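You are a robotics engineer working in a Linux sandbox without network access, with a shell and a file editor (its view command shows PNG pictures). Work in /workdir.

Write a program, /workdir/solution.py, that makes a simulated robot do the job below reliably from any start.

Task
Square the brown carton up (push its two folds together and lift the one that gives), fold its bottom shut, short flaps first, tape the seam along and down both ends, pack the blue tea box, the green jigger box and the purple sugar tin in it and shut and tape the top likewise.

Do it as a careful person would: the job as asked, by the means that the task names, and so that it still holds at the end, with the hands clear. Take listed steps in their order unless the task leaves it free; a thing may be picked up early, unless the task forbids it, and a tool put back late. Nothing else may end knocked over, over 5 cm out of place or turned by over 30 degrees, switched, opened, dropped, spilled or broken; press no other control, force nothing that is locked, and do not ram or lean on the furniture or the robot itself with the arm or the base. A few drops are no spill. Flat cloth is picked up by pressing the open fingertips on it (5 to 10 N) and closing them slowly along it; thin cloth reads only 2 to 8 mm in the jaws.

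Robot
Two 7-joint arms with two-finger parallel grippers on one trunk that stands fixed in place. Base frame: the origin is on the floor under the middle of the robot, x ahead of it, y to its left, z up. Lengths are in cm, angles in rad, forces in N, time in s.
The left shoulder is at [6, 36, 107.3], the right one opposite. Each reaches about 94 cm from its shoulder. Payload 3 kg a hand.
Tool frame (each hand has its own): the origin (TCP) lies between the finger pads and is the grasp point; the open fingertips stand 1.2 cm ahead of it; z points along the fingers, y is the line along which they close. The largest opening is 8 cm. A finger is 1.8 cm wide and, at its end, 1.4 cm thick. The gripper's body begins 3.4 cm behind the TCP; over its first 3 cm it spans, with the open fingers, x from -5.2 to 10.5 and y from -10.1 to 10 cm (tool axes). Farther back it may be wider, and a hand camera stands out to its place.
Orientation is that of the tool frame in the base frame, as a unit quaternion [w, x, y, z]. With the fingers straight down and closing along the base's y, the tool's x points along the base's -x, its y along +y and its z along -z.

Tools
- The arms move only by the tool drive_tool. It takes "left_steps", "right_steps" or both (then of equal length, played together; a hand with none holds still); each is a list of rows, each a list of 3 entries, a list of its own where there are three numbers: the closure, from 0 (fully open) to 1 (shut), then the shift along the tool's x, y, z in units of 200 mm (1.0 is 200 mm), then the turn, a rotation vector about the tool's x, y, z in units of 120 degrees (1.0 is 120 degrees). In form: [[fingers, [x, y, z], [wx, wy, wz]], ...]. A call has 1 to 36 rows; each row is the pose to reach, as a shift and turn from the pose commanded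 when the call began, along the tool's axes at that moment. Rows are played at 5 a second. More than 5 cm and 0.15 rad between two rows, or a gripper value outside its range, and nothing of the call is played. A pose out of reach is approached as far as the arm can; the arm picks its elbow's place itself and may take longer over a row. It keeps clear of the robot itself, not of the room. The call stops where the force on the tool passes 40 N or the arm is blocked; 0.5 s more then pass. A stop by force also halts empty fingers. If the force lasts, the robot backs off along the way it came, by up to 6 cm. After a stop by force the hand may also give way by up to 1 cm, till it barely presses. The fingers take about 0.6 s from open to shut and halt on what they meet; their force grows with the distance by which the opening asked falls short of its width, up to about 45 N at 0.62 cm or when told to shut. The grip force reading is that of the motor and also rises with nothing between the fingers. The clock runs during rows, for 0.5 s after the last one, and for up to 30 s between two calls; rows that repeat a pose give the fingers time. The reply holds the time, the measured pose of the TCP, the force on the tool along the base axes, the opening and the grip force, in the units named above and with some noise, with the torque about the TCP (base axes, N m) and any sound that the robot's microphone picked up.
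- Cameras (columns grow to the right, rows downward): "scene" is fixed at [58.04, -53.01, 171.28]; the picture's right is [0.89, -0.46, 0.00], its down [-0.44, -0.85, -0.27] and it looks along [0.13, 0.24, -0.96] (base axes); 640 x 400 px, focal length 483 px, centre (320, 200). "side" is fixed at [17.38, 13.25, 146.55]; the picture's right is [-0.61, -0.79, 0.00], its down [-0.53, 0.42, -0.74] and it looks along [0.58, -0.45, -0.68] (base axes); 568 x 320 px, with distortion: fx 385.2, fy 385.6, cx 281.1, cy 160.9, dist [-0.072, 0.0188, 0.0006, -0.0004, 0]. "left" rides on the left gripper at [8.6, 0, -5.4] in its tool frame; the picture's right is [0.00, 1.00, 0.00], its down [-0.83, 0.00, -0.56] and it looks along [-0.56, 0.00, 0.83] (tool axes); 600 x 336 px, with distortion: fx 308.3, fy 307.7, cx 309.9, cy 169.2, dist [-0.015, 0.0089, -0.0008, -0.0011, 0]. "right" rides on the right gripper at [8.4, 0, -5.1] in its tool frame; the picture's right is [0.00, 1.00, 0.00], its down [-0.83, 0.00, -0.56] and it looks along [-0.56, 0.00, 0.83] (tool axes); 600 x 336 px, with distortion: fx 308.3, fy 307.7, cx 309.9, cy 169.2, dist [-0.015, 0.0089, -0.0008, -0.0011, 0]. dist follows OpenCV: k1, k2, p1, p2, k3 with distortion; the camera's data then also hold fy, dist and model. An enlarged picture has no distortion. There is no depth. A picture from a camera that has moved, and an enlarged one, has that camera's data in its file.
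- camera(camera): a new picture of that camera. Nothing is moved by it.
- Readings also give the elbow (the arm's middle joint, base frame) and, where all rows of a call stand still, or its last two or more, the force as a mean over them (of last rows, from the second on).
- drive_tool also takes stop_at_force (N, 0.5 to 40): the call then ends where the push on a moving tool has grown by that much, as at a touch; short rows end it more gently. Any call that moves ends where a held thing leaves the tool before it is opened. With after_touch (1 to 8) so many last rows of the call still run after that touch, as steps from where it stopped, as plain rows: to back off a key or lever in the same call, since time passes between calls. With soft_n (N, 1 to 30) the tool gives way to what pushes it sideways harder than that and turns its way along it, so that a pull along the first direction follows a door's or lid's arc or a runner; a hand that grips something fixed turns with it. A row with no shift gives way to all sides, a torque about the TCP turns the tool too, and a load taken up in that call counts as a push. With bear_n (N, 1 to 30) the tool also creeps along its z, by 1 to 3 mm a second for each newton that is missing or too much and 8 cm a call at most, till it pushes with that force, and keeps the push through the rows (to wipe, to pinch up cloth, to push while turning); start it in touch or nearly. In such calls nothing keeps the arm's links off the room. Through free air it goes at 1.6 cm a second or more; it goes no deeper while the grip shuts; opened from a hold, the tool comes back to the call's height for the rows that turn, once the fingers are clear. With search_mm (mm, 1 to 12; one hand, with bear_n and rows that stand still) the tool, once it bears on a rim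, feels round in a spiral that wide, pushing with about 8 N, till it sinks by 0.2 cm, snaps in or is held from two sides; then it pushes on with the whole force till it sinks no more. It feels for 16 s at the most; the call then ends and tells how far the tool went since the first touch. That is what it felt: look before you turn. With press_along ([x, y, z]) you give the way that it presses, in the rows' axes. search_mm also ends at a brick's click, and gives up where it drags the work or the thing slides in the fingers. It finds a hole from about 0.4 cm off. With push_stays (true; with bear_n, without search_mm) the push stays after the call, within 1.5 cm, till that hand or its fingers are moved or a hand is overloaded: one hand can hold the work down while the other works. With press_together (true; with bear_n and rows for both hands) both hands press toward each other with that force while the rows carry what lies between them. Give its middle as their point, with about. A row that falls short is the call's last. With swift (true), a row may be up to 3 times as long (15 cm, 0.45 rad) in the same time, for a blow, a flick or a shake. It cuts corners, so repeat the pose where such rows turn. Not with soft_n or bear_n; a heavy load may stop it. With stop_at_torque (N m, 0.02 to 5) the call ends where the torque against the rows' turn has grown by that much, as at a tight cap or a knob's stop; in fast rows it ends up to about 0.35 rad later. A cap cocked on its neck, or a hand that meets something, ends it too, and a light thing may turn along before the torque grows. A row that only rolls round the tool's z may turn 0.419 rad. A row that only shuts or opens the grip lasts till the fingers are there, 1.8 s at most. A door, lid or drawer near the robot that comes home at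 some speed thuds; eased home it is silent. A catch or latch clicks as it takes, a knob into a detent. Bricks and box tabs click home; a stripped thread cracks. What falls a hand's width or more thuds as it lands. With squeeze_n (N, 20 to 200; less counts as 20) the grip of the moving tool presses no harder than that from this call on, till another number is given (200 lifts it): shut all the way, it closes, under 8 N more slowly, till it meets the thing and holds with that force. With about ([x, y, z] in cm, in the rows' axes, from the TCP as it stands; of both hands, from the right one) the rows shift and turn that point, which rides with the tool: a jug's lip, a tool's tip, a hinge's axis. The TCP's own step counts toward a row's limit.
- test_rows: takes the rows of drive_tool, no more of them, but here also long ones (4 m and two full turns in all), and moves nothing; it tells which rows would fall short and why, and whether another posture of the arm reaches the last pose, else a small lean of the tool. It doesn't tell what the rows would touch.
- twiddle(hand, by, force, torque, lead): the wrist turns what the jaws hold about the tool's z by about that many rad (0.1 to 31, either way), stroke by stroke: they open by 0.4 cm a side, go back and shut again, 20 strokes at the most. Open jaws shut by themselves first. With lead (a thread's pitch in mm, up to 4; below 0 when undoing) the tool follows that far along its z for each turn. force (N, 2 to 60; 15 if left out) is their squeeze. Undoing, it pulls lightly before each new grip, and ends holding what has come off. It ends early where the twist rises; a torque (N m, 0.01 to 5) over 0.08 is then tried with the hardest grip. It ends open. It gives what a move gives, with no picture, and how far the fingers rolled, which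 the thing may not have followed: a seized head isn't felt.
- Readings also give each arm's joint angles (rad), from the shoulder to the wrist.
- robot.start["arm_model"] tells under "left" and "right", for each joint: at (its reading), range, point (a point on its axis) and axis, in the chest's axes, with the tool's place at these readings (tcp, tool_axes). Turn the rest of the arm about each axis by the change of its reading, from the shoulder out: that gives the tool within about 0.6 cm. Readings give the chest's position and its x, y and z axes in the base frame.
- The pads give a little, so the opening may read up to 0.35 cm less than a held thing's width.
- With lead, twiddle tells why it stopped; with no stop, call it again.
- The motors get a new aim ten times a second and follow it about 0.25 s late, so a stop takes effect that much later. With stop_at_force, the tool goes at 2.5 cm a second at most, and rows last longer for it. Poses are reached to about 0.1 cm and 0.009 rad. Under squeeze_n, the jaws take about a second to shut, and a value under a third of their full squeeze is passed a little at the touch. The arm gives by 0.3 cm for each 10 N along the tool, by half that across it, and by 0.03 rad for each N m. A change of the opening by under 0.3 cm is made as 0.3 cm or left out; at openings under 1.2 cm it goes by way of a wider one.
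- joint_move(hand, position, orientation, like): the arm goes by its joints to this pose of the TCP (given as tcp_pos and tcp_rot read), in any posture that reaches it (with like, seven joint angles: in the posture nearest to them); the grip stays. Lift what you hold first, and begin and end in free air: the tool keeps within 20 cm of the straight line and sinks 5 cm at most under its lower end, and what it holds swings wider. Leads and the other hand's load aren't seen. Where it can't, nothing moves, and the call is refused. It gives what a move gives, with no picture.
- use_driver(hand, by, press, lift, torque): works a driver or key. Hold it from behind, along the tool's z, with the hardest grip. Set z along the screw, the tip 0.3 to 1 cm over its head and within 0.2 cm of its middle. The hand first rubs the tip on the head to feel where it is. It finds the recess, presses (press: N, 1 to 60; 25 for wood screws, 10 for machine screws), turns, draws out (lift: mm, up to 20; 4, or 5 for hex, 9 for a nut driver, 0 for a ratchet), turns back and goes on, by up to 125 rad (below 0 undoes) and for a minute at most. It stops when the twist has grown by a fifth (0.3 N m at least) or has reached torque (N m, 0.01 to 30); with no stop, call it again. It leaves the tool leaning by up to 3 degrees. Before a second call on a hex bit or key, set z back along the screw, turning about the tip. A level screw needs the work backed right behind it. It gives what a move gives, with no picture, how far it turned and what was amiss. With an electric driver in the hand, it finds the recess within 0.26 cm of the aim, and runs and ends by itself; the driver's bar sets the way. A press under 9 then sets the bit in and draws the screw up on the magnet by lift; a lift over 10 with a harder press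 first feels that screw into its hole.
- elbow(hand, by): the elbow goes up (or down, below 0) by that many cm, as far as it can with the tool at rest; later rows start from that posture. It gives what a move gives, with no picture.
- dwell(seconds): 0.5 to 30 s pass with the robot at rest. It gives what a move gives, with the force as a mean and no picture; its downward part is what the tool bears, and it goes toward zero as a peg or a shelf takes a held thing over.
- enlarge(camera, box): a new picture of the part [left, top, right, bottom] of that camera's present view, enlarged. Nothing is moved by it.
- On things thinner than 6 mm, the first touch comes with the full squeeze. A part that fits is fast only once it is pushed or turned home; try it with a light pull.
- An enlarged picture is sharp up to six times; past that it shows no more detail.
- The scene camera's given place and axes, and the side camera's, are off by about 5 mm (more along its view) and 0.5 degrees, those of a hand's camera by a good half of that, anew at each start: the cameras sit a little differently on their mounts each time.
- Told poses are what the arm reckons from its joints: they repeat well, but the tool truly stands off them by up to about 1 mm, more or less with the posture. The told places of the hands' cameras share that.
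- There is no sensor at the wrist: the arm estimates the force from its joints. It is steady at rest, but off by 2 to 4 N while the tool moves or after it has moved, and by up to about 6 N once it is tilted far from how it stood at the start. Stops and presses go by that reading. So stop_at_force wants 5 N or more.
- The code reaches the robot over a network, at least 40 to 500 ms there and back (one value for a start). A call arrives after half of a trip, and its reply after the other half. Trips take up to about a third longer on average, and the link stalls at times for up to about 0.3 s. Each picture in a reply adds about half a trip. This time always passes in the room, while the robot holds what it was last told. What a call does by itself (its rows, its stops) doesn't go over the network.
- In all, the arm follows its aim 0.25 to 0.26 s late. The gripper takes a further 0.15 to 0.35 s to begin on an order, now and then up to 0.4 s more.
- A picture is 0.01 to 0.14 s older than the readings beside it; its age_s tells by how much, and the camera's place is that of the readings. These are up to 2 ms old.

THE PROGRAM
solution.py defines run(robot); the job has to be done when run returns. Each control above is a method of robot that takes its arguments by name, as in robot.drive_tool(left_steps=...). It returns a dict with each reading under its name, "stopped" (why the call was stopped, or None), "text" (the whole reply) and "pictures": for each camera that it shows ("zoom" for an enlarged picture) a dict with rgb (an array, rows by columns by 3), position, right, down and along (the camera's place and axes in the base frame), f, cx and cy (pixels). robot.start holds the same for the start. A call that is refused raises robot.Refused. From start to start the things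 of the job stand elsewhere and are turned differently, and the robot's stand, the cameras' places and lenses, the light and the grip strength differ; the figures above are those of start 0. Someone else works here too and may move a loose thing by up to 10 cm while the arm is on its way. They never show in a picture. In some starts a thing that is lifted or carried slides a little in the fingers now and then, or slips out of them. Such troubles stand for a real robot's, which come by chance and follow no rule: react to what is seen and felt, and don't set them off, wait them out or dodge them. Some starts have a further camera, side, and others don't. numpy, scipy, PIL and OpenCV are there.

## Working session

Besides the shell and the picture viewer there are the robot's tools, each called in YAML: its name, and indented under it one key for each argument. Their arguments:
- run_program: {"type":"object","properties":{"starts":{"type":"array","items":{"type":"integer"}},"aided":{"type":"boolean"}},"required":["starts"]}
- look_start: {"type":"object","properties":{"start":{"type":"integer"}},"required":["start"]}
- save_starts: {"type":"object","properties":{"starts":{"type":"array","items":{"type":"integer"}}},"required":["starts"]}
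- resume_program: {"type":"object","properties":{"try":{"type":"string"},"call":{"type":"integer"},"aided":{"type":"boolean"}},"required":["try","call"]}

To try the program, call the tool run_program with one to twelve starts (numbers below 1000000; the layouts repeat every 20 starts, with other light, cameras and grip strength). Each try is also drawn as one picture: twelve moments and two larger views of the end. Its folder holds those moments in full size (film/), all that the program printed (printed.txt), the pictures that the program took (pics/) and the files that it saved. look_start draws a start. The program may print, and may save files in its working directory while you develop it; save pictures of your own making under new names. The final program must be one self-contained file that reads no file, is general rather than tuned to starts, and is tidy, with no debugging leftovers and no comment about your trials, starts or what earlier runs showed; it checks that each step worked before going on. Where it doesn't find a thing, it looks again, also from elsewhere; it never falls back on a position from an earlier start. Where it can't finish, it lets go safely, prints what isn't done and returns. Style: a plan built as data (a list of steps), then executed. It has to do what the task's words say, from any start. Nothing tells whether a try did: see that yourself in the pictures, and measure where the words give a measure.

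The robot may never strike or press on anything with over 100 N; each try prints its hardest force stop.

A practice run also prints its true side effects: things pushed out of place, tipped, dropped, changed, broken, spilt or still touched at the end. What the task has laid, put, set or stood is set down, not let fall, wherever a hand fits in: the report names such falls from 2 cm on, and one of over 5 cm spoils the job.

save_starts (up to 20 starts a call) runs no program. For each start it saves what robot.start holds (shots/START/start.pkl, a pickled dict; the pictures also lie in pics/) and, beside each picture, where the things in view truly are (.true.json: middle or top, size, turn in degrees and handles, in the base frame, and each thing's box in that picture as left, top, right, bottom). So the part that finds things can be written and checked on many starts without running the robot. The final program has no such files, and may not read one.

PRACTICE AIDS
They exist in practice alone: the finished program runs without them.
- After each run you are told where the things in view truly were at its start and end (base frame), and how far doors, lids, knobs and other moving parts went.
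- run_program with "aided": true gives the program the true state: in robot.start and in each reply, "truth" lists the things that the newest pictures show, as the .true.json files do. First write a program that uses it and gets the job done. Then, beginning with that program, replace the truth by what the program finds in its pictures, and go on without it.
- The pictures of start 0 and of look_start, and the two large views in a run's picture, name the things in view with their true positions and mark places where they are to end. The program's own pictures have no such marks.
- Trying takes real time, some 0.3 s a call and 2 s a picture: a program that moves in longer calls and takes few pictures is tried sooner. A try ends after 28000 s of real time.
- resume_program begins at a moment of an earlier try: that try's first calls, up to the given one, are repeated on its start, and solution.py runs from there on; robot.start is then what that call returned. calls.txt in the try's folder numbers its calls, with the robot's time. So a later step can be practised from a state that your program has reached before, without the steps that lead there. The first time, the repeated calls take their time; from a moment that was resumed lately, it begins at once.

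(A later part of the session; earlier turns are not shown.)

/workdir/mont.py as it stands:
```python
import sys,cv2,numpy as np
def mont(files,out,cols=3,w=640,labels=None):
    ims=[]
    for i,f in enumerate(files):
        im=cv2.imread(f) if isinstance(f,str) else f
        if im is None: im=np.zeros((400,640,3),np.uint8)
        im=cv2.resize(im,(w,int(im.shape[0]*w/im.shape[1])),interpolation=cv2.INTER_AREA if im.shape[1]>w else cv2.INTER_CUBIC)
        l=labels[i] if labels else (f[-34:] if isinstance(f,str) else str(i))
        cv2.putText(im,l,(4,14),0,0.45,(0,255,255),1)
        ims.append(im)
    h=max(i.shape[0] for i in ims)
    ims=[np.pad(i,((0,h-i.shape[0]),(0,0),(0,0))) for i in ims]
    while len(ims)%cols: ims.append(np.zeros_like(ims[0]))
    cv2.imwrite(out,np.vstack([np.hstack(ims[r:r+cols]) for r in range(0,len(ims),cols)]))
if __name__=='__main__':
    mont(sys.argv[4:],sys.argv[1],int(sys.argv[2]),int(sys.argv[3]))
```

View /workdir/v/a.png

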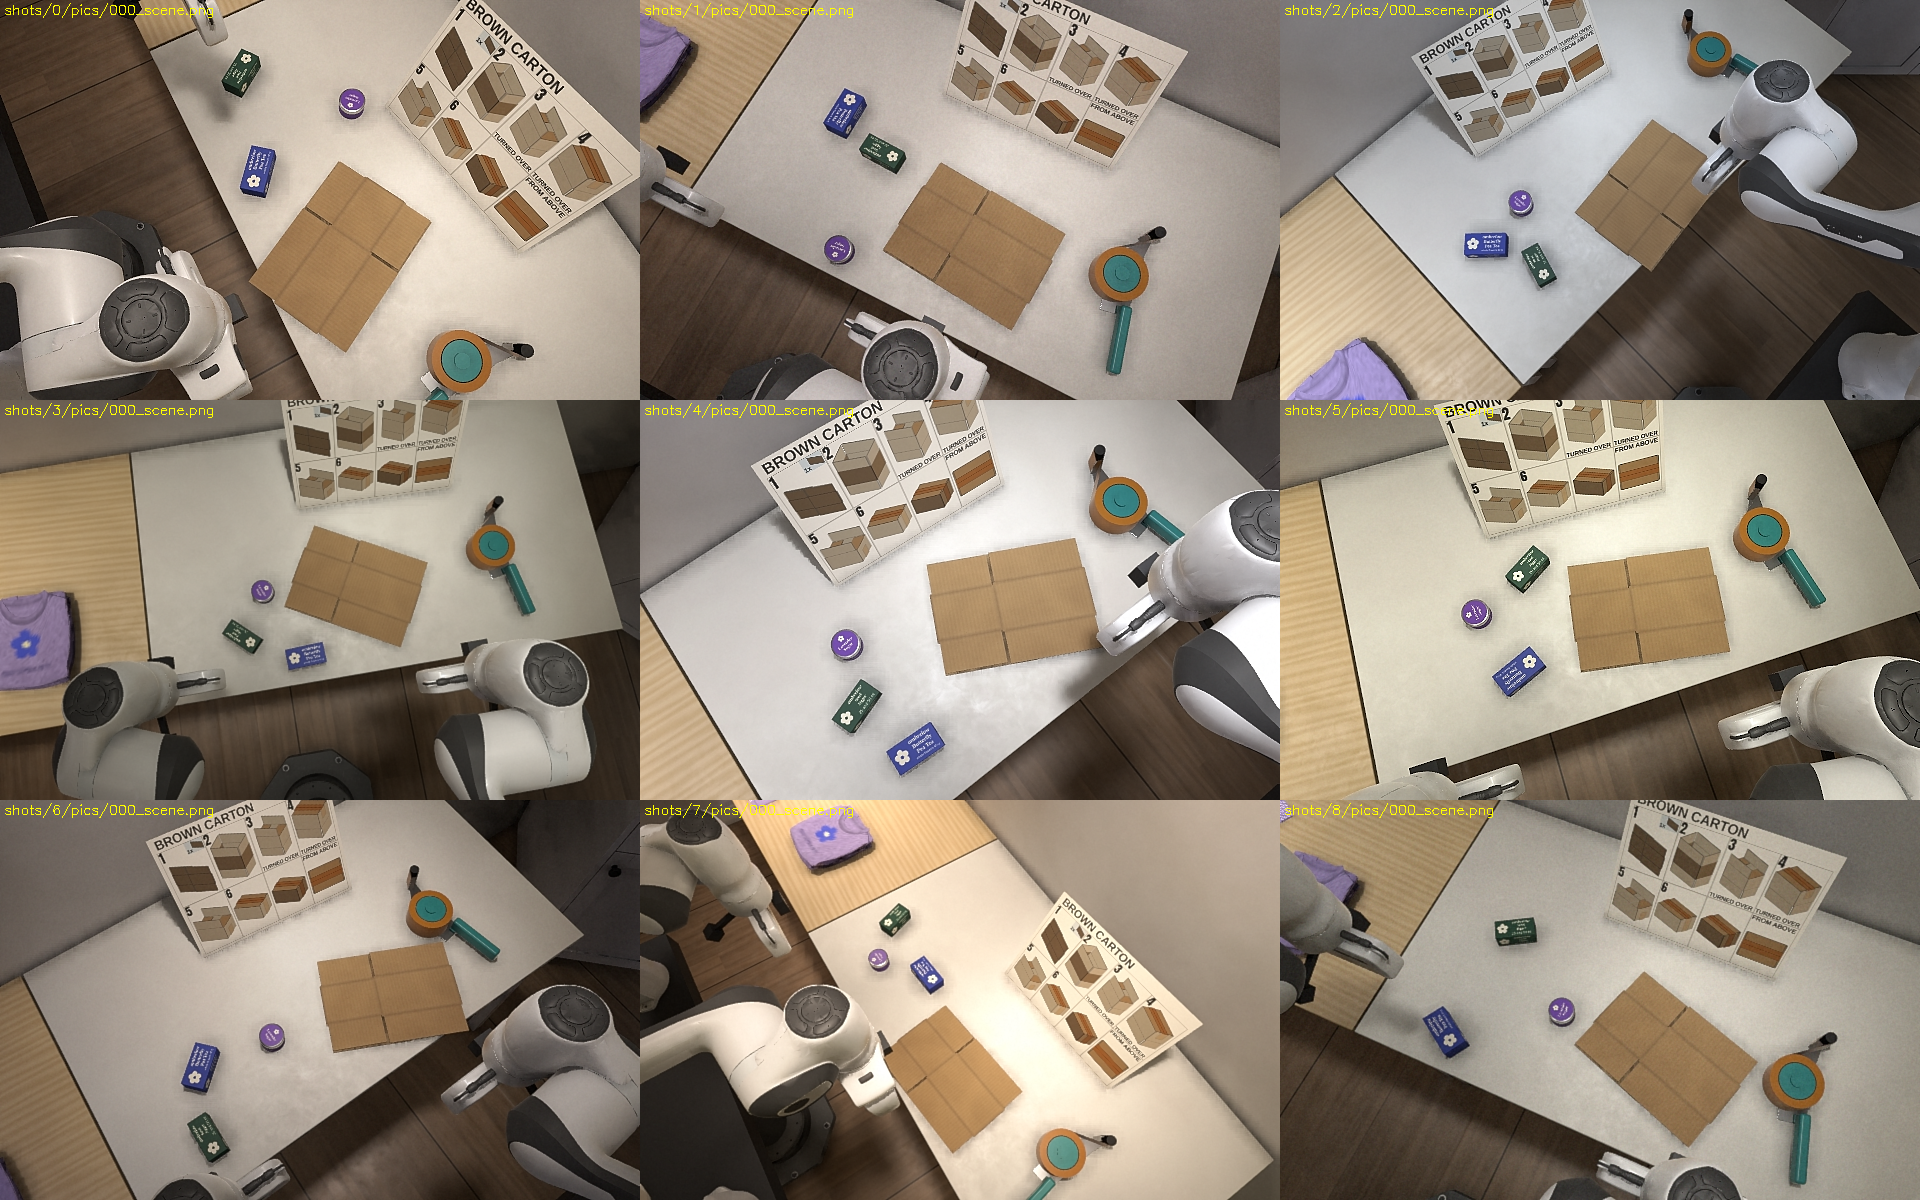

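View /workdir/v/b.png

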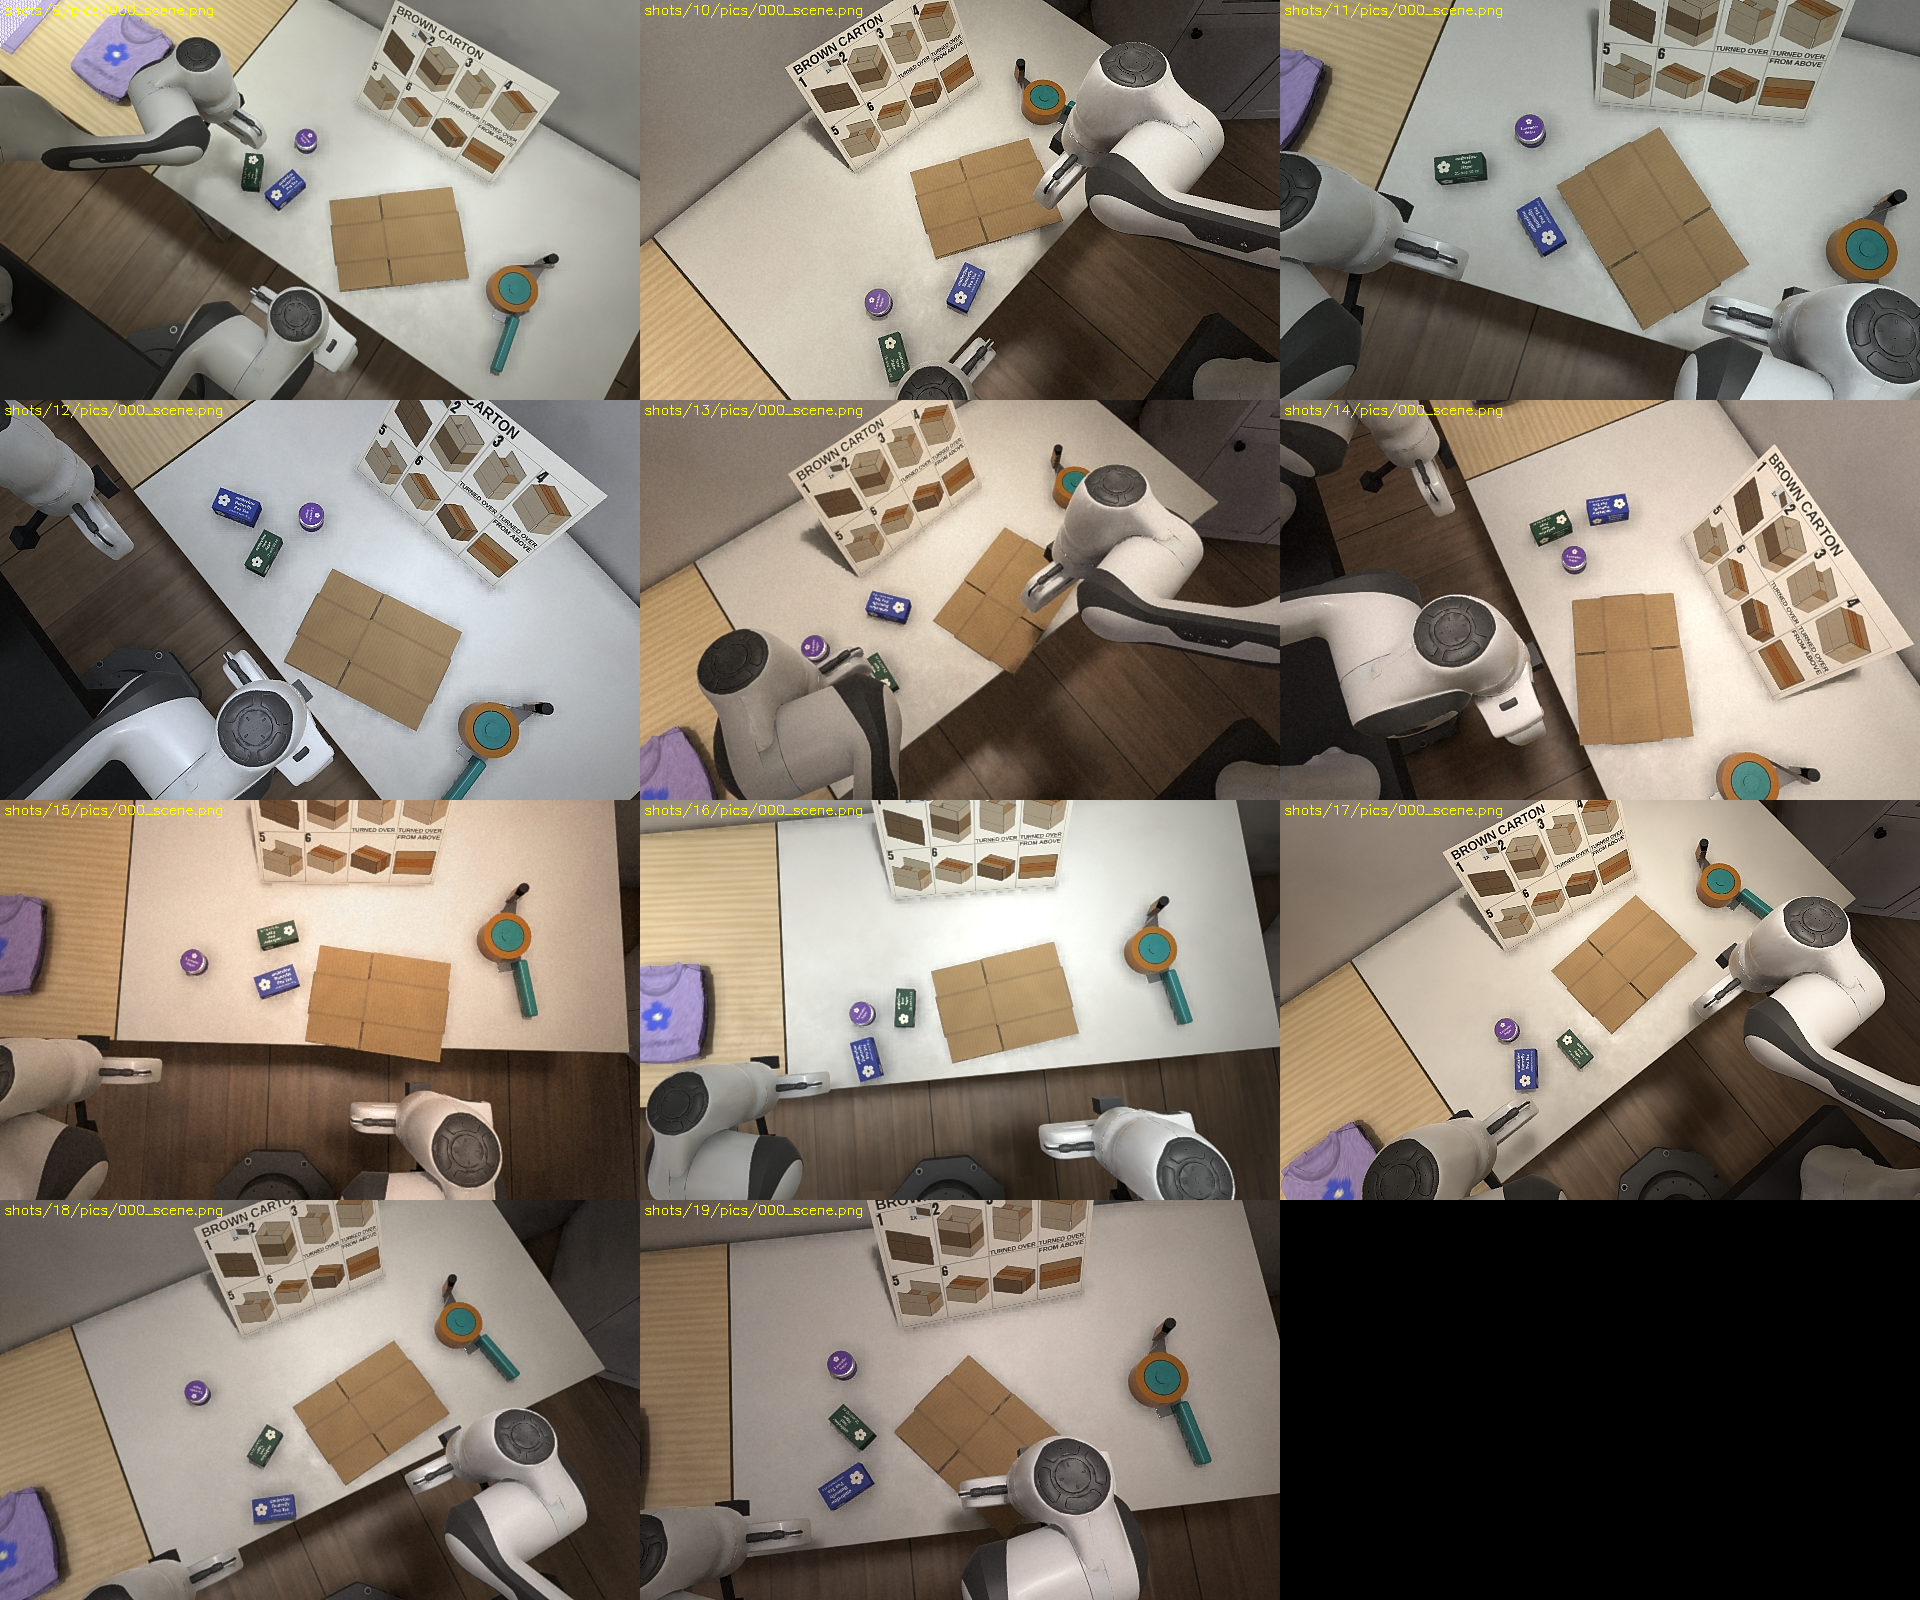

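```bash
cd /workdir; python3 - <<'E'
import pickle,json
for i in [4,8,11]:
    s=pickle.load(open(f'shots/{i}/start.pkl','rb'))
    T={}
    for c in s['pictures']:
        for t in json.load(open(f'shots/{i}/pics/000_{c}.true.json'))['things']: T[t['name']]=t
    print(i)
    for n,t in T.items():
        if i==4 or 'tape' in n: print('  ',t)
for i in range(20):
    s=pickle.load(open(f'shots/{i}/start.pkl','rb'))
    p=s['pictures']['side'];print(i,p['position'],p['along'],p['f'],p['rgb'].shape, s['pictures']['left']['f'],s['pictures']['left']['rgb'].shape)
E
python3 mont.py v/a.png 3 600 shots/{1,4,5,8,11,16}/pics/000_side.png shots/{4,8,11}/pics/000_right.png
```

```text
4
   {'name': 'brown carton', 'centre': [78.0, -22.6, 74.2], 'size': [19.0, 10.1, 0.4], 'yaw': -117.0, 'tilt': 0, 'foot_top_z': [74.0, 74.3]}
   {'name': 'blue tea box', 'centre': [64.0, 3.1, 76.1], 'size': [9.5, 5.0, 4.2], 'yaw': -93.0, 'tilt': 0, 'foot_top_z': [74.0, 78.2]}
   {'name': 'brown carton inside', 'top': [74.0, -20.6, 80.8], 'size': [17.8, 11.8], 'yaw': -117.0}
   {'name': 'green jigger box', 'centre': [76.9, 7.6, 76.1], 'size': [9.0, 4.4, 4.2], 'yaw': -71.0, 'tilt': 0, 'foot_top_z': [74.0, 78.2], 'box': [249, 113, 274, 140]}
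   {'name': 'purple sugar tin', 'centre': [87.8, 2.7, 76.0], 'size': [5.6, 5.6, 4.0], 'yaw': -83.0, 'tilt': 0, 'foot_top_z': [74.0, 78.0], 'box': [287, 120, 304, 138]}
   {'name': 'brown carton back bottom flap', 'centre': [64.7, -30.5, 75.0], 'handles': [[61.1, -32.1, 75.0]], 'moves': 'turns', 'axis': [-0.45, -0.89, 0.0], 'pivot': [67.7, -31.9, 75.0], 'now': 0.0, 'shut_open': [90.0, 0.0], 'box': [234, 198, 273, 261]}
   {'name': 'brown carton back wall', 'centre': [72.2, -34.2, 75.0], 'moves': 'turns', 'axis': [-0.89, 0.45, 0.0], 'pivot': [68.0, -42.7, 74.8], 'now': 178.0, 'shut_open': [90.0, 0.0], 'box': [260, 200, 310, 268]}
   {'name': 'brown carton right wall', 'centre': [70.9, -36.9, 74.4], 'moves': 'turns', 'axis': [-0.89, 0.45, 0.0], 'pivot': [73.8, -31.1, 74.3], 'now': 2.0, 'shut_open': [90.0, 0.0], 'box': [263, 263, 300, 269]}
   {'name': 'brown carton back top flap', 'centre': [79.7, -38.0, 75.0], 'handles': [[81.9, -39.1, 75.0]], 'moves': 'turns', 'axis': [0.45, 0.89, 0.0], 'pivot': [76.8, -36.5, 75.0], 'now': 0.0, 'shut_open': [90.0, 0.0], 'box': [302, 206, 332, 271]}
   {'name': 'brown carton front bottom flap', 'centre': [70.5, -18.8, 74.2], 'handles': [[69.7, -15.0, 74.2]], 'moves': 'turns', 'axis': [0.45, 0.89, 0.0], 'pivot': [73.5, -20.3, 74.2], 'now': 0.0, 'shut_open': [90.0, 0.0], 'box': [252, 167, 273, 201]}
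   {'name': 'brown carton left bottom flap', 'centre': [72.2, -16.3, 74.8], 'handles': [[69.1, -17.1, 74.9]], 'moves': 'turns', 'axis': [-0.45, -0.89, 0.03], 'pivot': [75.2, -17.8, 74.8], 'now': 0.0, 'shut_open': [90.0, 0.0], 'box': [253, 166, 281, 200]}
   {'name': 'brown carton left wall', 'centre': [79.4, -19.9, 74.8], 'moves': 'turns', 'axis': [-0.89, 0.45, 0.0], 'pivot': [76.5, -25.7, 74.8], 'now': 2.0, 'shut_open': [90.0, 0.0], 'box': [275, 168, 311, 204]}
   {'name': 'teal tape gun', 'centre': [75.0, -60.1, 76.9], 'size': [30.7, 12.5, 5.8], 'yaw': 10.0, 'tilt': 0, 'foot_top_z': [74.0, 79.8], 'handles': [[66.1, -63.5, 76.9]], 'box': [315, 282, 414, 331]}
   {'name': 'brown carton front top flap', 'centre': [85.5, -26.3, 74.2], 'handles': [[87.7, -27.4, 74.2]], 'moves': 'turns', 'axis': [-0.45, -0.89, 0.0], 'pivot': [82.6, -24.8, 74.2], 'now': 0.0, 'shut_open': [90.0, 0.0], 'box': [309, 176, 334, 208]}
   {'name': 'brown carton left top flap', 'centre': [86.5, -23.5, 74.8], 'handles': [[88.7, -24.6, 74.8]], 'moves': 'turns', 'axis': [0.45, 0.89, -0.03], 'pivot': [83.6, -22.0, 74.8], 'now': 0.0, 'shut_open': [90.0, 0.0], 'box': [308, 172, 333, 207]}
8
   {'name': 'teal tape gun', 'centre': [75.0, -65.1, 76.9], 'size': [30.7, 12.5, 5.8], 'yaw': 10.0, 'tilt': 0, 'foot_top_z': [74.0, 79.8], 'handles': [[66.1, -68.4, 76.9]], 'box': [335, 242, 417, 326]}
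11
   {'name': 'teal tape gun', 'centre': [75.0, -60.1, 76.9], 'size': [30.7, 12.5, 5.8], 'yaw': 10.0, 'tilt': 0, 'foot_top_z': [74.0, 79.8], 'handles': [[66.1, -63.5, 76.9]], 'box': [182, 81, 259, 114]}
0 [ 17.38  13.25 146.55] [ 0.581  -0.4526 -0.6765] 385.2 (320, 568, 3) 308.3 (336, 600, 3)
1 [ 56.09  28.67 160.77] [ 0.1499 -0.5711 -0.8071] 385.5 (320, 568, 3) 308.3 (336, 600, 3)
2 [ 21.89  76.56 203.72] [ 0.312  -0.6144 -0.7247] 401.8 (320, 568, 3) 308.3 (336, 600, 3)
3 [  18.77 -131.03  195.85] [ 0.3789  0.6561 -0.6527] 401.8 (320, 568, 3) 308.3 (336, 600, 3)
4 [ 57.73 -75.7  148.91] [ 0.2074  0.657  -0.7248] 317.3 (320, 568, 3) 308.3 (336, 600, 3)
5 [ 42.52 -87.8  137.06] [ 0.3287  0.7201 -0.611 ] 346.4 (320, 568, 3) 308.3 (336, 600, 3)
6 [ 62.87  53.13 148.3 ] [ 0.0724 -0.7286 -0.6811] 353.4 (320, 568, 3) 308.3 (336, 600, 3)
7 [ 22.93 -86.69 135.7 ] [ 0.5165  0.6354 -0.574 ] 399.0 (320, 568, 3) 308.3 (336, 600, 3)
8 [ 25.75 -91.32 176.09] [ 0.4172  0.5414 -0.7299] 401.8 (320, 568, 3) 308.3 (336, 600, 3)
9 [ 36.07 -98.7  182.48] [ 0.3239  0.5114 -0.796 ] 401.8 (320, 568, 3) 308.3 (336, 600, 3)
10 [ 30.52 -72.6  155.81] [ 0.3656  0.5029 -0.7832] 401.8 (320, 568, 3) 308.3 (336, 600, 3)
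11 [ 92.52  53.88 148.54] [-0.2456 -0.6857 -0.6852] 332.1 (320, 568, 3) 308.3 (336, 600, 3)
12 [ 58.21 -87.36 141.4 ] [ 0.1281  0.718  -0.6841] 312.8 (320, 568, 3) 308.3 (336, 600, 3)
13 [ 65.61 -72.65 152.19] [ 0.0594  0.6525 -0.7555] 312.3 (320, 568, 3) 308.3 (336, 600, 3)
14 [  22.38 -122.14  208.65] [ 0.3209  0.5668 -0.7588] 401.8 (320, 568, 3) 308.3 (336, 600, 3)
15 [  47.04 -104.68  163.68] [ 0.2338  0.7107 -0.6635] 401.8 (320, 568, 3) 308.3 (336, 600, 3)
16 [ 46.43 -71.66 141.32] [ 0.3347  0.6601 -0.6725] 342.7 (320, 568, 3) 308.3 (336, 600, 3)
17 [ -9.71 -82.36 149.51] [ 0.6682  0.5323 -0.5197] 401.8 (320, 568, 3) 308.3 (336, 600, 3)
18 [  18.61 -141.01  182.93] [ 0.3319  0.7303 -0.5971] 401.8 (320, 568, 3) 308.3 (336, 600, 3)
19 [ 47.7  -82.64 134.27] [ 0.3463  0.7462 -0.5686] 351.4 (320, 568, 3) 308.3 (336, 600, 3)
```

View /workdir/v/a.png

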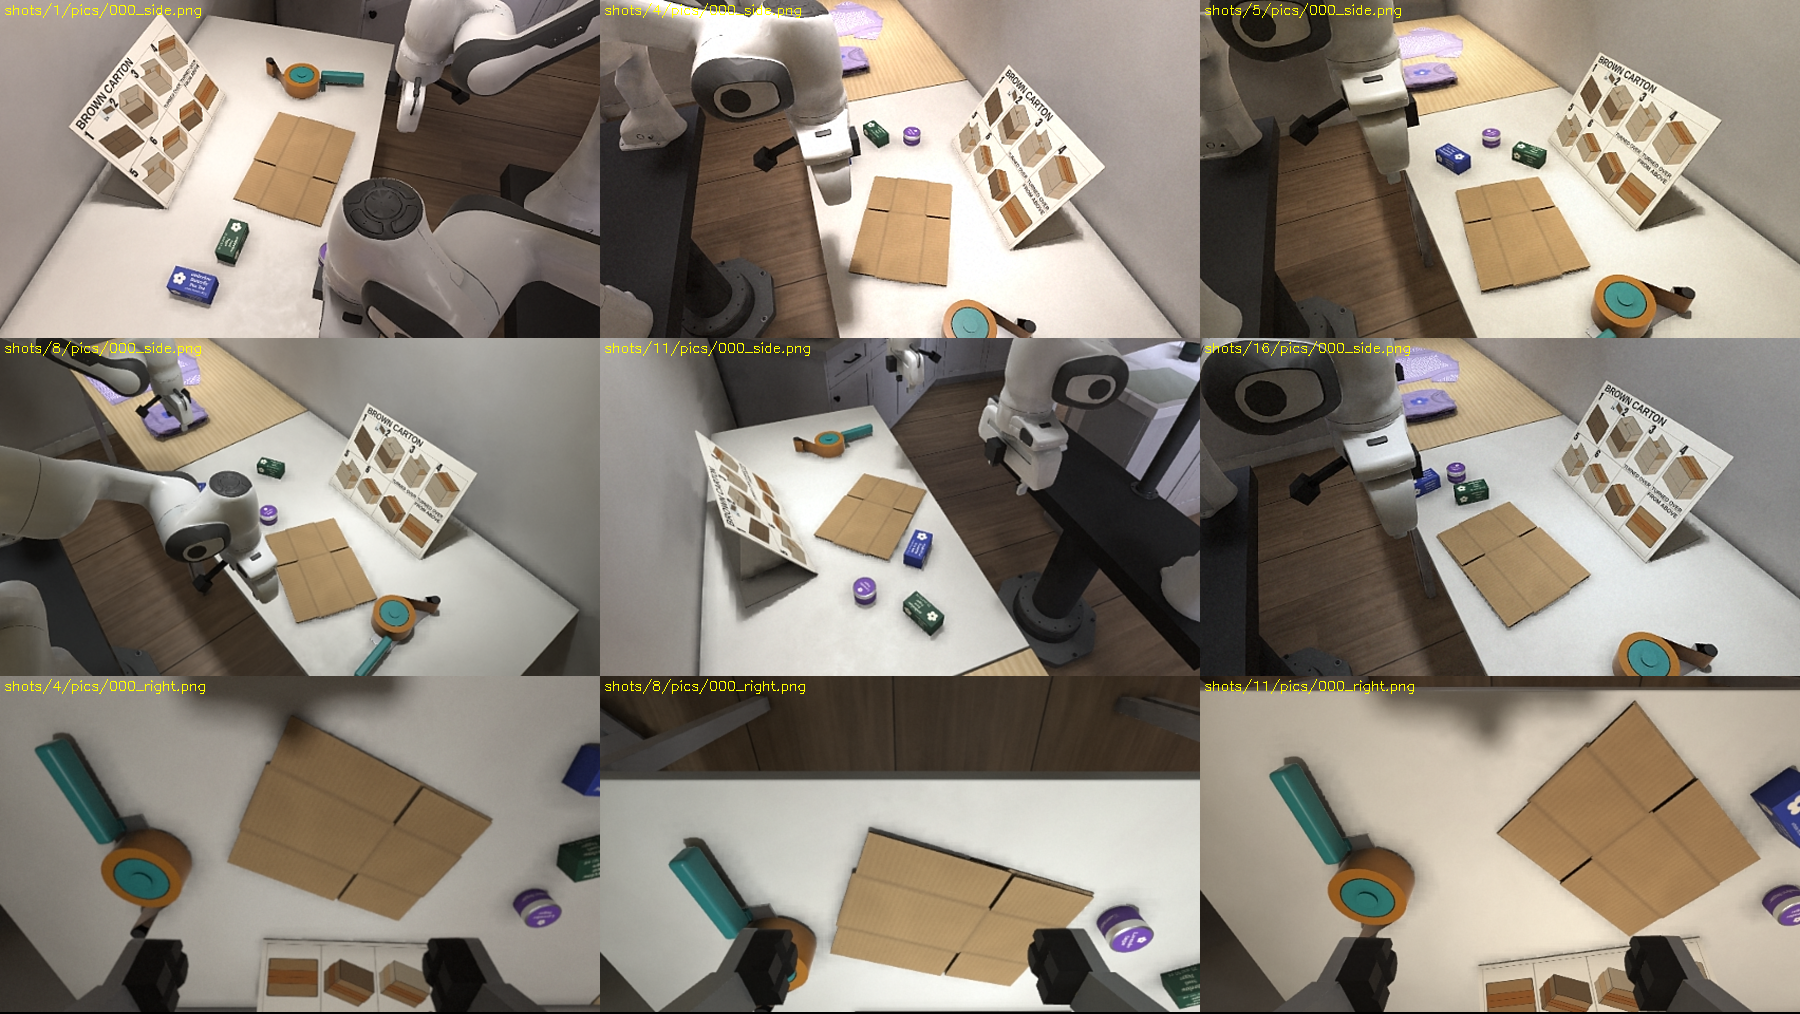

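look_start:
  start: 4

```text
clock: 0.0
left_tcp_pos: [51.62, 14.4, 100.27]
left_tcp_rot: [0.0, 0.001, 1.0, 0.0]
left_force: [0.0, 0.0, 0.0]
left_torque: [0.0, 0.0, 0.0]
left_width: 8.01
left_gripper_force: 0.0
left_joint angles: [0.356, -0.044, 0.086, 2.309, 0.005, 0.876, 0.438]
left_elbow: [12.2, 33.01, 139.2]
right_tcp_pos: [58.84, -35.47, 106.9]
right_tcp_rot: [0.0, 0.0, 1.0, 0.0]
right_force: [0.0, 0.0, 0.0]
right_torque: [0.0, 0.0, 0.0]
right_width: 8.01
right_gripper_force: 0.1
right_joint angles: [0.017, -0.052, -0.007, 2.138, -0.002, 1.056, 0.012]
right_elbow: [12.61, -35.91, 139.3]
chest position: [-0.01, 0.01, 107.31]
chest axes: [[1.0, -0.0004, 0.0], [0.0004, 1.0, 0.0], [0.0, 0.0, 1.0]]
pictures: runs/002_start4/pics/000_scene.png, runs/002_start4/pics/000_right.png, runs/002_start4/pics/000_left.png, runs/002_start4/pics/000_side.png
```

```bash
mkdir -p /workdir/src; cd /workdir; cat > src/base0.py <<'E'
import math, json, time
import numpy as np
import cv2
from scipy.spatial.transform import Rotation as Rot

def vec(*a): return np.array(a, float)
def unit(v):
    v = np.asarray(v, float); return v / np.linalg.norm(v)
def rot(axis, deg): return Rot.from_rotvec(unit(axis) * math.radians(deg)).as_matrix()
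X, Y, Z = np.eye(3)
def frame(z, x=None, y=None):
    z = unit(z)
    if x is not None:
        x = unit(np.asarray(x, float) - z * np.dot(x, z)); y = np.cross(z, x)
    else:
        y = unit(np.asarray(y, float) - z * np.dot(y, z)); x = np.cross(y, z)
    return np.column_stack([x, y, z])
def qmat(q): return Rot.from_quat([q[1], q[2], q[3], q[0]]).as_matrix()
def matq(R):
    q = Rot.from_matrix(R).as_quat(); return [float(q[3]), float(q[0]), float(q[1]), float(q[2])]
def rv(R): return Rot.from_matrix(R).as_rotvec()
HANDS = ('left', 'right')
DOWN = frame(-Z, x=-X)

class Bot:
    def __init__(s, robot):
        s.r = robot; s.last = robot.start; s.cmd = {}; s.grip = {}
        for h in HANDS:
            s.cmd[h] = s.meas(h); s.grip[h] = 0.0
        s.verbose = True
    def meas(s, h): return np.array(s.last[h + '_tcp_pos'], float), qmat(s.last[h + '_tcp_rot'])
    def force(s, h): return np.array(s.last[h + '_force'], float)
    def width(s, h): return s.last[h + '_width']
    def show(s, tag='', hands=HANDS):
        L = s.last
        print(tag, 't=%.1f' % L['clock'], 'STOP:' + str(L['stopped']) if L['stopped'] else '', L.get('sound', ''))
        for h in hands:
            print('    ', h[0], L[h + '_tcp_pos'], 'err', np.round(s.meas(h)[0] - s.cmd[h][0], 2), 'F', L[h + '_force'], 'T', L[h + '_torque'], 'w', L[h + '_width'], L[h + '_gripper_force'])
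    def play(s, paths, step=4.0, turn=0.13, **kw):
        """paths: hand -> list of (pos, R, closure) way points, equal in number."""
        n = len(next(iter(paths.values()))); rows = {h: [] for h in paths}
        prev = {h: (s.cmd[h][0], s.cmd[h][1], s.grip[h]) for h in paths}
        for i in range(n):
            k = 1; cur = {}
            for h in paths:
                w = list(paths[h][i]) + [None] * 2
                cur[h] = tuple(prev[h][j] if w[j] is None else w[j] for j in range(3))
                k = max(k, math.ceil(np.linalg.norm(cur[h][0] - prev[h][0]) / step), math.ceil(np.linalg.norm(rv(prev[h][1].T @ cur[h][1])) / turn))
            for h in paths:
                p0, R0, _ = prev[h]; p1, R1, g = cur[h]; w = rv(R0.T @ R1)
                for j in range(1, k + 1):
                    rows[h].append((p0 + (np.asarray(p1, float) - p0) * j / k, R0 @ Rot.from_rotvec(w * j / k).as_matrix(), g))
                prev[h] = cur[h]
        N = len(next(iter(rows.values())))
        for a in range(0, N, 36):
            args = {}
            for h in rows:
                p0, R0 = s.cmd[h]
                args[h + '_steps'] = [[float(g), (R0.T @ (p - p0) / 20).tolist(), (rv(R0.T @ R) / (2 * math.pi / 3)).tolist()] for p, R, g in rows[h][a:a + 36]]
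            s.last = s.r.drive_tool(**args, **kw)
            for h in rows:
                p, R, g = rows[h][a:a + 36][-1]; s.grip[h] = g
                pm, Rm = s.meas(h)
                off = np.linalg.norm(pm - p) > 1.2 or np.linalg.norm(rv(Rm.T @ R)) > 0.1
                if s.last['stopped'] or 'bear_n' in kw or 'soft_n' in kw or off:
                    if off and not s.last['stopped']: print('  OFF', h, np.round(pm - p, 2), np.round(rv(Rm.T @ R), 2), s.last['text'][:300])
                    s.cmd[h] = (pm, Rm)
                else: s.cmd[h] = (p, R)
            if s.last['stopped']:
                print('  stopped:', s.last['stopped']); return False
        return True
    def go(s, h, p=None, R=None, g=None, **kw): return s.play({h: [(p, R, g)]}, **kw)
    def by(s, h, d, **kw): return s.go(h, s.cmd[h][0] + np.asarray(d, float), **kw)
    def jaws(s, h, g, n=4, **kw): return s.play({h: [(None, None, g)] * n}, **kw)
    def jmove(s, h, p, R, like=None):
        kw = {} if like is None else {'like': [float(a) for a in like]}
        s.last = s.r.joint_move(hand=h, position=[float(a) for a in p], orientation=matq(R), **kw)
        s.cmd[h] = s.meas(h)
    def pic(s, cam, name=None, box=None):
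        r = s.r.camera(camera=cam) if box is None else s.r.enlarge(camera=cam, box=[int(b) for b in box])
        p = r['pictures'][cam if box is None else 'zoom']
        if name:
            cv2.imwrite(name + '.png', p['rgb'][..., ::-1])
            json.dump({k: np.asarray(v).tolist() for k, v in p.items() if k != 'rgb'}, open(name + '.json', 'w'))
        s.truth = {t['name']: t for t in r.get('truth', [])}
        return p

def project(cam, P):
    d = np.atleast_2d(P) - cam['position']
    z = d @ cam['along']; x = d @ cam['right'] / z; y = d @ cam['down'] / z
    if 'dist' in cam:
        k1, k2, p1, p2, k3 = cam['dist']; r2 = x * x + y * y; f = 1 + r2 * (k1 + r2 * (k2 + r2 * k3))
        x, y = x * f + 2 * p1 * x * y + p2 * (r2 + 2 * x * x), y * f + p1 * (r2 + 2 * y * y) + 2 * p2 * x * y
    return np.column_stack([cam['cx'] + cam['f'] * x, cam['cy'] + cam.get('fy', cam['f']) * y])
def rays(cam, uv):
    uv = np.atleast_2d(np.asarray(uv, float))
    x = (uv[:, 0] - cam['cx']) / cam['f']; y = (uv[:, 1] - cam['cy']) / cam.get('fy', cam['f'])
    if 'dist' in cam:
        x, y = cv2.undistortPoints(np.column_stack([x, y]).reshape(-1, 1, 2), np.eye(3), np.asarray(cam['dist'], float)).reshape(-1, 2).T
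    return x[:, None] * cam['right'] + y[:, None] * cam['down'] + cam['along']
def on_plane(cam, uv, z):
    d = rays(cam, uv); return cam['position'] + d * ((z - cam['position'][2]) / d[:, 2])[:, None]
CAM_P = vec(8.5, 0, -5.3); CAM_A = vec(-0.5625, 0, 0.8268)
def look_pose(target, dist, R):
    """TCP position that puts the target on the hand camera's axis."""
    return np.asarray(target, float) - R @ (CAM_P + dist * CAM_A)
E
cat > src/e1.py <<'E'
def run(robot):
    b = Bot(robot)
    print([k for k in robot.start])
    print([a for a in dir(robot) if not a.startswith('_')])
    b.go('right', vec(50,-55,108)); print(b.last['text']); print(list(b.last), list(b.last['pictures']))
    sc = b.pic('scene','sc')
    b.pic('scene','placard',[100,0,380,190])
    G = vec(75,-60.1,76.9)
    # straight down on the gun
    R = rot(Y, 34) @ DOWN
    b.go('right', look_pose(G+vec(-3,-3,0), 32, R), R); b.show('down'); b.pic('right','gun_top')
    b.go('right', look_pose(G+vec(9,1,0), 20, R), R); b.show('down'); b.pic('right','gun_top2')
    b.pic('right','gun_top2z',[200,100,420,230])
    R = rot(Z,-60) @ rot(Y,-15) @ DOWN
    b.go('right', look_pose(G+vec(10,3,0), 26, R), R); b.show('side'); b.pic('right','gun_s1'); b.pic('right','gun_s1z',[200,100,420,230])
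    R = rot(Z,75) @ rot(Y,-15) @ DOWN
    b.by('right',[0,0,8])
    b.go('right', look_pose(G+vec(8,1,0), 28, R), R); b.show('side'); b.pic('right','gun_s2'); b.pic('right','gun_s2z',[200,100,420,230])
    R = rot(Y,-25) @ DOWN
    b.go('right', vec(72,-28,100), R); b.show('plac'); b.pic('right','plac')
    print(robot.test_rows(right_steps=[[0,[0,0,2.0],[0,0,0]]])['text'])
E
cat src/base0.py src/e1.py > solution.py
```

```text
(no output)
```

run_program:
  starts: [4]
  aided: true

```text
start 4: the program ran to its end; ended at 21 s after 18 calls; force stops 0; side effects: none; picture: runs/003_start4/film.png
truly, at the start (base frame, cm): brown carton middle [78.0, -22.6, 74.2], turned -117.0 degrees; blue tea box middle [64.0, 3.1, 76.1], turned -93.0 degrees; brown carton inside top [74.0, -20.6, 80.8], turned -117.0 degrees; green jigger box middle [76.9, 7.6, 76.1], turned -71.0 degrees; purple sugar tin middle [87.8, 2.7, 76.0], turned -83.0 degrees; brown carton back bottom flap middle [64.7, -30.5, 75.0], turned to 0.0 degrees (shut 90.0, open 0.0); brown carton back wall middle [72.2, -34.2, 75.0], turned to 178.0 degrees (shut 90.0, open 0.0); brown carton right wall middle [70.9, -36.9, 74.4], turned to 2.0 degrees (shut 90.0, open 0.0); brown carton back top flap middle [79.7, -38.0, 75.0], turned to 0.0 degrees (shut 90.0, open 0.0); brown carton front bottom flap middle [70.5, -18.8, 74.2], turned to 0.0 degrees (shut 90.0, open 0.0); brown carton left bottom flap middle [72.2, -16.3, 74.8], turned to 0.0 degrees (shut 90.0, open 0.0); brown carton left wall middle [79.4, -19.9, 74.8], turned to 2.0 degrees (shut 90.0, open 0.0); teal tape gun middle [75.0, -60.1, 76.9], turned 10.0 degrees; brown carton front top flap middle [85.5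, -26.3, 74.2], turned to 0.0 degrees (shut 90.0, open 0.0); brown carton left top flap middle [86.5, -23.5, 74.8], turned to 0.0 degrees (shut 90.0, open 0.0)
truly, at the end (base frame, cm): brown carton middle [78.0, -22.6, 74.2], turned -117.0 degrees; blue tea box middle [64.0, 3.1, 76.1], turned -93.0 degrees; brown carton inside top [74.0, -20.6, 80.8], turned -117.0 degrees; green jigger box middle [76.9, 7.6, 76.1], turned -71.0 degrees; purple sugar tin middle [87.8, 2.7, 76.0], turned -83.0 degrees; brown carton back wall middle [72.2, -34.2, 75.0], turned to 178.0 degrees (shut 90.0, open 0.0); brown carton back bottom flap middle [64.7, -30.5, 75.0], turned to 0.0 degrees (shut 90.0, open 0.0); brown carton right wall middle [70.9, -36.9, 74.4], turned to 2.0 degrees (shut 90.0, open 0.0); brown carton front bottom flap middle [70.5, -18.8, 74.2], turned to 0.0 degrees (shut 90.0, open 0.0); brown carton left wall middle [79.4, -19.9, 74.8], turned to 2.0 degrees (shut 90.0, open 0.0); brown carton left bottom flap middle [72.2, -16.3, 74.8], turned to 0.0 degrees (shut 90.0, open 0.0); brown carton back top flap middle [79.7, -38.0, 75.0], turned to 0.0 degrees (shut 90.0, open 0.0); brown carton right top flap middle [78.0, -40.5, 74.4], turned to -0.0 degrees (shut 90.0, open 0.0); brown carton front top flap middle [85.5, -26.3, 74.2], turned to 0.0 degrees (shut 90.0, open 0.0); brown carton left top flap middle [86.5, -23.5, 74.8], turned to 0.0 degrees (shut 90.0, open 0.0); teal tape gun middle [75.0, -60.1, 76.9], turned 10.0 degrees
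truly, parts that move: brown carton back bottom flap turns from 90 (shut) to 0 (open) degrees: 0 at the start, 0 to 0 on the way, 0 at the end; brown carton back wall turns from 90 (shut) to 0 (open) degrees: 178 at the start, 178 to 178 on the way, 178 at the end; brown carton right wall turns from 90 (shut) to 0 (open) degrees: 2 at the start, 2 to 2 on the way, 2 at the end; brown carton back top flap turns from 90 (shut) to 0 (open) degrees: 0 at the start, 0 to 0 on the way, 0 at the end; brown carton front bottom flap turns from 90 (shut) to 0 (open) degrees: 0 at the start, 0 to 0 on the way, 0 at the end; brown carton left bottom flap turns from 90 (shut) to 0 (open) degrees: 0 at the start, 0 to 0 on the way, 0 at the end; brown carton left wall turns from 90 (shut) to 0 (open) degrees: 2 at the start, 2 to 2 on the way, 2 at the end; brown carton front top flap turns from 90 (shut) to 0 (open) degrees: 0 at the start, 0 to 0 on the way, 0 at the end
t_width', 'right_gripper_force', 'right_joint angles', 'right_elbow', "right joints allow a turn about the tool's z of", 'chest position', 'chest axes', 'truth', 'pictures'] []
  OFF right [-5.57  1.77  1.65] [ 0.    0.13 -0.  ] clock: 6.4
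left_tcp_pos: [51.62, 14.41, 100.27]
left_tcp_rot: [0.0, 0.001, 1.0, 0.0]
left_force: [0.3, -0.2, -0.7]
left_torque: [-0.23, 0.04, 0.17]
left_width: 8.01
left_gripper_force: 0.1
left_joint angles: [0.356, -0.044, 0.086, 2.309, 0.005, 0.876, 0.436]
left_elbow: [12.2, 33.01, 139.2]
right_tc
down t=6.4  
     l [51.62, 14.41, 100.27] err [0.   0.01 0.  ] F [0.3, -0.2, -0.7] T [-0.23, 0.04, 0.17] w 8.01 0.1
     r [70.39, -61.33, 101.4] err [0. 0. 0.] F [-0.2, 0.0, -1.0] T [0.14, 0.14, -0.05] w 8.01 0.2
  OFF right [-17.54  -2.15  13.58] [ 0.    0.13 -0.  ] clock: 7.5
left_tcp_pos: [51.62, 14.41, 100.27]
left_tcp_rot: [0.0, 0.001, 1.0, 0.0]
left_force: [0.0, -0.1, -0.4]
left_torque: [-0.25, -0.03, 0.16]
left_width: 8.01
left_gripper_force: 0.0
left_joint angles: [0.356, -0.044, 0.086, 2.309, 0.005, 0.876, 0.438]
left_elbow: [12.2, 33.01, 139.2]
right_t
down t=7.5  
     l [51.62, 14.41, 100.27] err [0.   0.01 0.  ] F [0.0, -0.1, -0.4] T [-0.25, -0.03, 0.16] w 8.01 0.0
     r [70.46, -61.25, 101.33] err [0. 0. 0.] F [-0.6, -0.8, -1.7] T [0.18, 0.15, -0.07] w 8.01 0.1
side t=10.8  
     l [51.6, 14.44, 100.27] err [-0.02  0.04  0.  ] F [0.0, 1.5, -0.9] T [-0.25, 0.02, 0.18] w 8.01 0.1
     r [79.94, -48.34, 90.99] err [-0.01  0.01  0.03] F [-0.4, 0.9, -0.2] T [-0.07, 0.0, 0.02] w 8.01 0.1
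  OFF right [-0.11  2.03  0.57] [-0.05 -0.   -0.2 ] clock: 16.8
left_tcp_pos: [51.62, 14.41, 100.28]
left_tcp_rot: [0.0, 0.001, 1.0, 0.0]
left_force: [0.3, 1.7, -0.5]
left_torque: [-0.27, 0.09, 0.11]
left_width: 8.01
left_gripper_force: 0.1
left_joint angles: [0.354, -0.044, 0.087, 2.309, 0.005, 0.876, 0.438]
left_elbow: [12.2, 33.01, 139.2]
right_tc
side t=16.8  
     l [51.62, 14.41, 100.28] err [0.   0.01 0.01] F [0.3, 1.7, -0.5] T [-0.27, 0.09, 0.11] w 8.01 0.1
     r [79.88, -68.3, 92.84] err [0. 0. 0.] F [0.4, 1.5, -1.2] T [-0.05, 0.25, 0.0] w 8.01 0.1
plac t=20.6  
     l [51.62, 14.38, 100.27] err [ 0.   -0.02  0.  ] F [0.4, 1.9, -0.1] T [-0.39, 0.11, 0.15] w 8.01 0.0
     r [71.95, -28.07, 100.0] err [-0.05 -0.07  0.  ] F [0.5, 1.4, -0.1] T [-0.04, 0.25, 0.05] w 8.01 0.0
right hand would fall short: row 1 (row 1: joint 2 at its end (1 is at the shoulder); short by 0.6 cm and 0.0 rad; no clear posture reaches the last pose from here)
```

```bash
cd /workdir; find runs/003_start4 -type f | head -60; head -30 runs/003_start4/printed.txt; cat runs/003_start4/calls.txt | cut -c1-200
```

```text
runs/003_start4/placard.json
runs/003_start4/gun_s1z.png
runs/003_start4/film/01_0s.png
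runs/003_start4/film/02_3s.png
runs/003_start4/film/05_8s.png
runs/003_start4/film/07_17s.png
runs/003_start4/film/09_17s.png
runs/003_start4/film/00_0s.png
runs/003_start4/film/03_3s.png
runs/003_start4/film/08_17s.png
runs/003_start4/film/10_21s.png
runs/003_start4/film/06_8s.png
runs/003_start4/film/04_3s.png
runs/003_start4/film/11_21s.png
runs/003_start4/calls.txt
runs/003_start4/solution.py
runs/003_start4/gun_s2z.png
runs/003_start4/plac.json
runs/003_start4/gun_s2.json
runs/003_start4/gun_s1z.json
runs/003_start4/plac.png
runs/003_start4/sc.png
runs/003_start4/gun_top.json
runs/003_start4/gun_s2.png
runs/003_start4/sc.json
runs/003_start4/gun_top2z.png
runs/003_start4/gun_s1.png
runs/003_start4/printed.txt
runs/003_start4/gun_s1.json
runs/003_start4/gun_top.png
runs/003_start4/pics/016_right.json
runs/003_start4/pics/012_zoom.json
runs/003_start4/pics/005_right.png
runs/003_start4/pics/011_right.json
runs/003_start4/pics/008_zoom.png
runs/003_start4/pics/000_scene.png
runs/003_start4/pics/003_zoom.json
runs/003_start4/pics/017_zoom.json
runs/003_start4/pics/007_right.json
runs/003_start4/pics/000_left.json
runs/003_start4/pics/000_left.png
runs/003_start4/pics/002_scene.png
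runs/003_start4/pics/005_right.json
runs/003_start4/pics/019_right.png
runs/003_start4/pics/000_scene.json
runs/003_start4/pics/012_zoom.png
runs/003_start4/pics/011_right.png
runs/003_start4/pics/008_zoom.json
runs/003_start4/pics/016_right.png
runs/003_start4/pics/000_right.png
runs/003_start4/pics/007_right.png
runs/003_start4/pics/019_right.json
runs/003_start4/pics/002_scene.json
runs/003_start4/pics/000_side.json
runs/003_start4/pics/003_zoom.png
runs/003_start4/pics/017_zoom.png
runs/003_start4/pics/000_right.json
runs/003_start4/pics/000_side.png
runs/003_start4/placard.png
runs/003_start4/gun_s2z.json
['stopped', 'text', 'clock', 'left_tcp_pos', 'left_tcp_rot', 'left_force', 'left_torque', 'left_width', 'left_gripper_force', 'left_joint angles', 'left_elbow', 'right_tcp_pos', 'right_tcp_rot', 'right_force', 'right_torque', 'right_width', 'right_gripper_force', 'right_joint angles', 'right_elbow', 'chest position', 'chest axes', 'truth', 'pictures', 'arm_model']
['Refused', 'start']
clock: 2.6
left_tcp_pos: [51.62, 14.42, 100.27]
left_tcp_rot: [0.0, 0.001, 1.0, 0.0]
left_force: [-0.1, -0.3, -0.7]
left_torque: [-0.07, -0.08, -0.03]
left_width: 8.01
left_gripper_force: 0.0
left_joint angles: [0.356, -0.044, 0.086, 2.309, 0.005, 0.876, 0.436]
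left_elbow: [12.2, 33.01, 139.2]
right_tcp_pos: [50.08, -54.87, 108.03]
right_tcp_rot: [0.0, 0.0, 1.0, -0.001]
right_force: [0.1, 0.6, -0.4]
right_torque: [0.11, 0.09, -0.03]
right_width: 8.01
right_gripper_force: 0.0
right_joint angles: [-0.162, -0.215, -0.229, 2.279, -0.056, 1.072, -0.36]
right_elbow: [6.8, -38.01, 139.89]
right joints allow a turn about the tool's z of: [2.443, -3.316]
chest position: [-0.01, 0.01, 107.31]
chest axes: [[1.0, 0.0, 0.0], [0.0, 1.0, 0.0], [0.0, 0.0, 1.0]]
['stopped', 'text', 'clock', 'left_tcp_pos', 'left_tcp_rot', 'left_force', 'left_torque', 'left_width', 'left_gripper_force', 'left_joint angles', 'left_elbow', 'right_tcp_pos', 'right_tcp_rot', 'right_force', 'right_torque', 'right_width', 'right_gripper_force', 'right_joint angles', 'right_elbow', "right joints allow a turn about the tool's z of", 'chest position', 'chest axes', 'truth', 'pictures'] []
  OFF right [-5.57  1.77  1.65] [ 0.    0.13 -0.  ] clock: 6.4
left_tcp_pos: [51.62, 14.41, 100.27]
left_tcp_rot: [0.0, 0.001, 1.0, 0.0]
left_force: [0.3, -0.2, -0.7]
left_torque: [-0.23, 0.04, 0.17]
left_width: 8.01
left_gripper_force: 0.1
1 2.6 s drive_tool
2 2.7 s camera
3 2.9 s enlarge
4 6.4 s drive_tool
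5 6.6 s camera
6 7.5 s drive_tool
7 7.7 s camera
8 7.9 s enlarge
9 10.8 s drive_tool
10 11.0 s camera
11 11.4 s enlarge
12 12.6 s drive_tool
13 16.8 s drive_tool
14 16.9 s camera
15 17.1 s enlarge
16 20.6 s drive_tool
17 20.7 s camera
18 20.9 s test_rows
```

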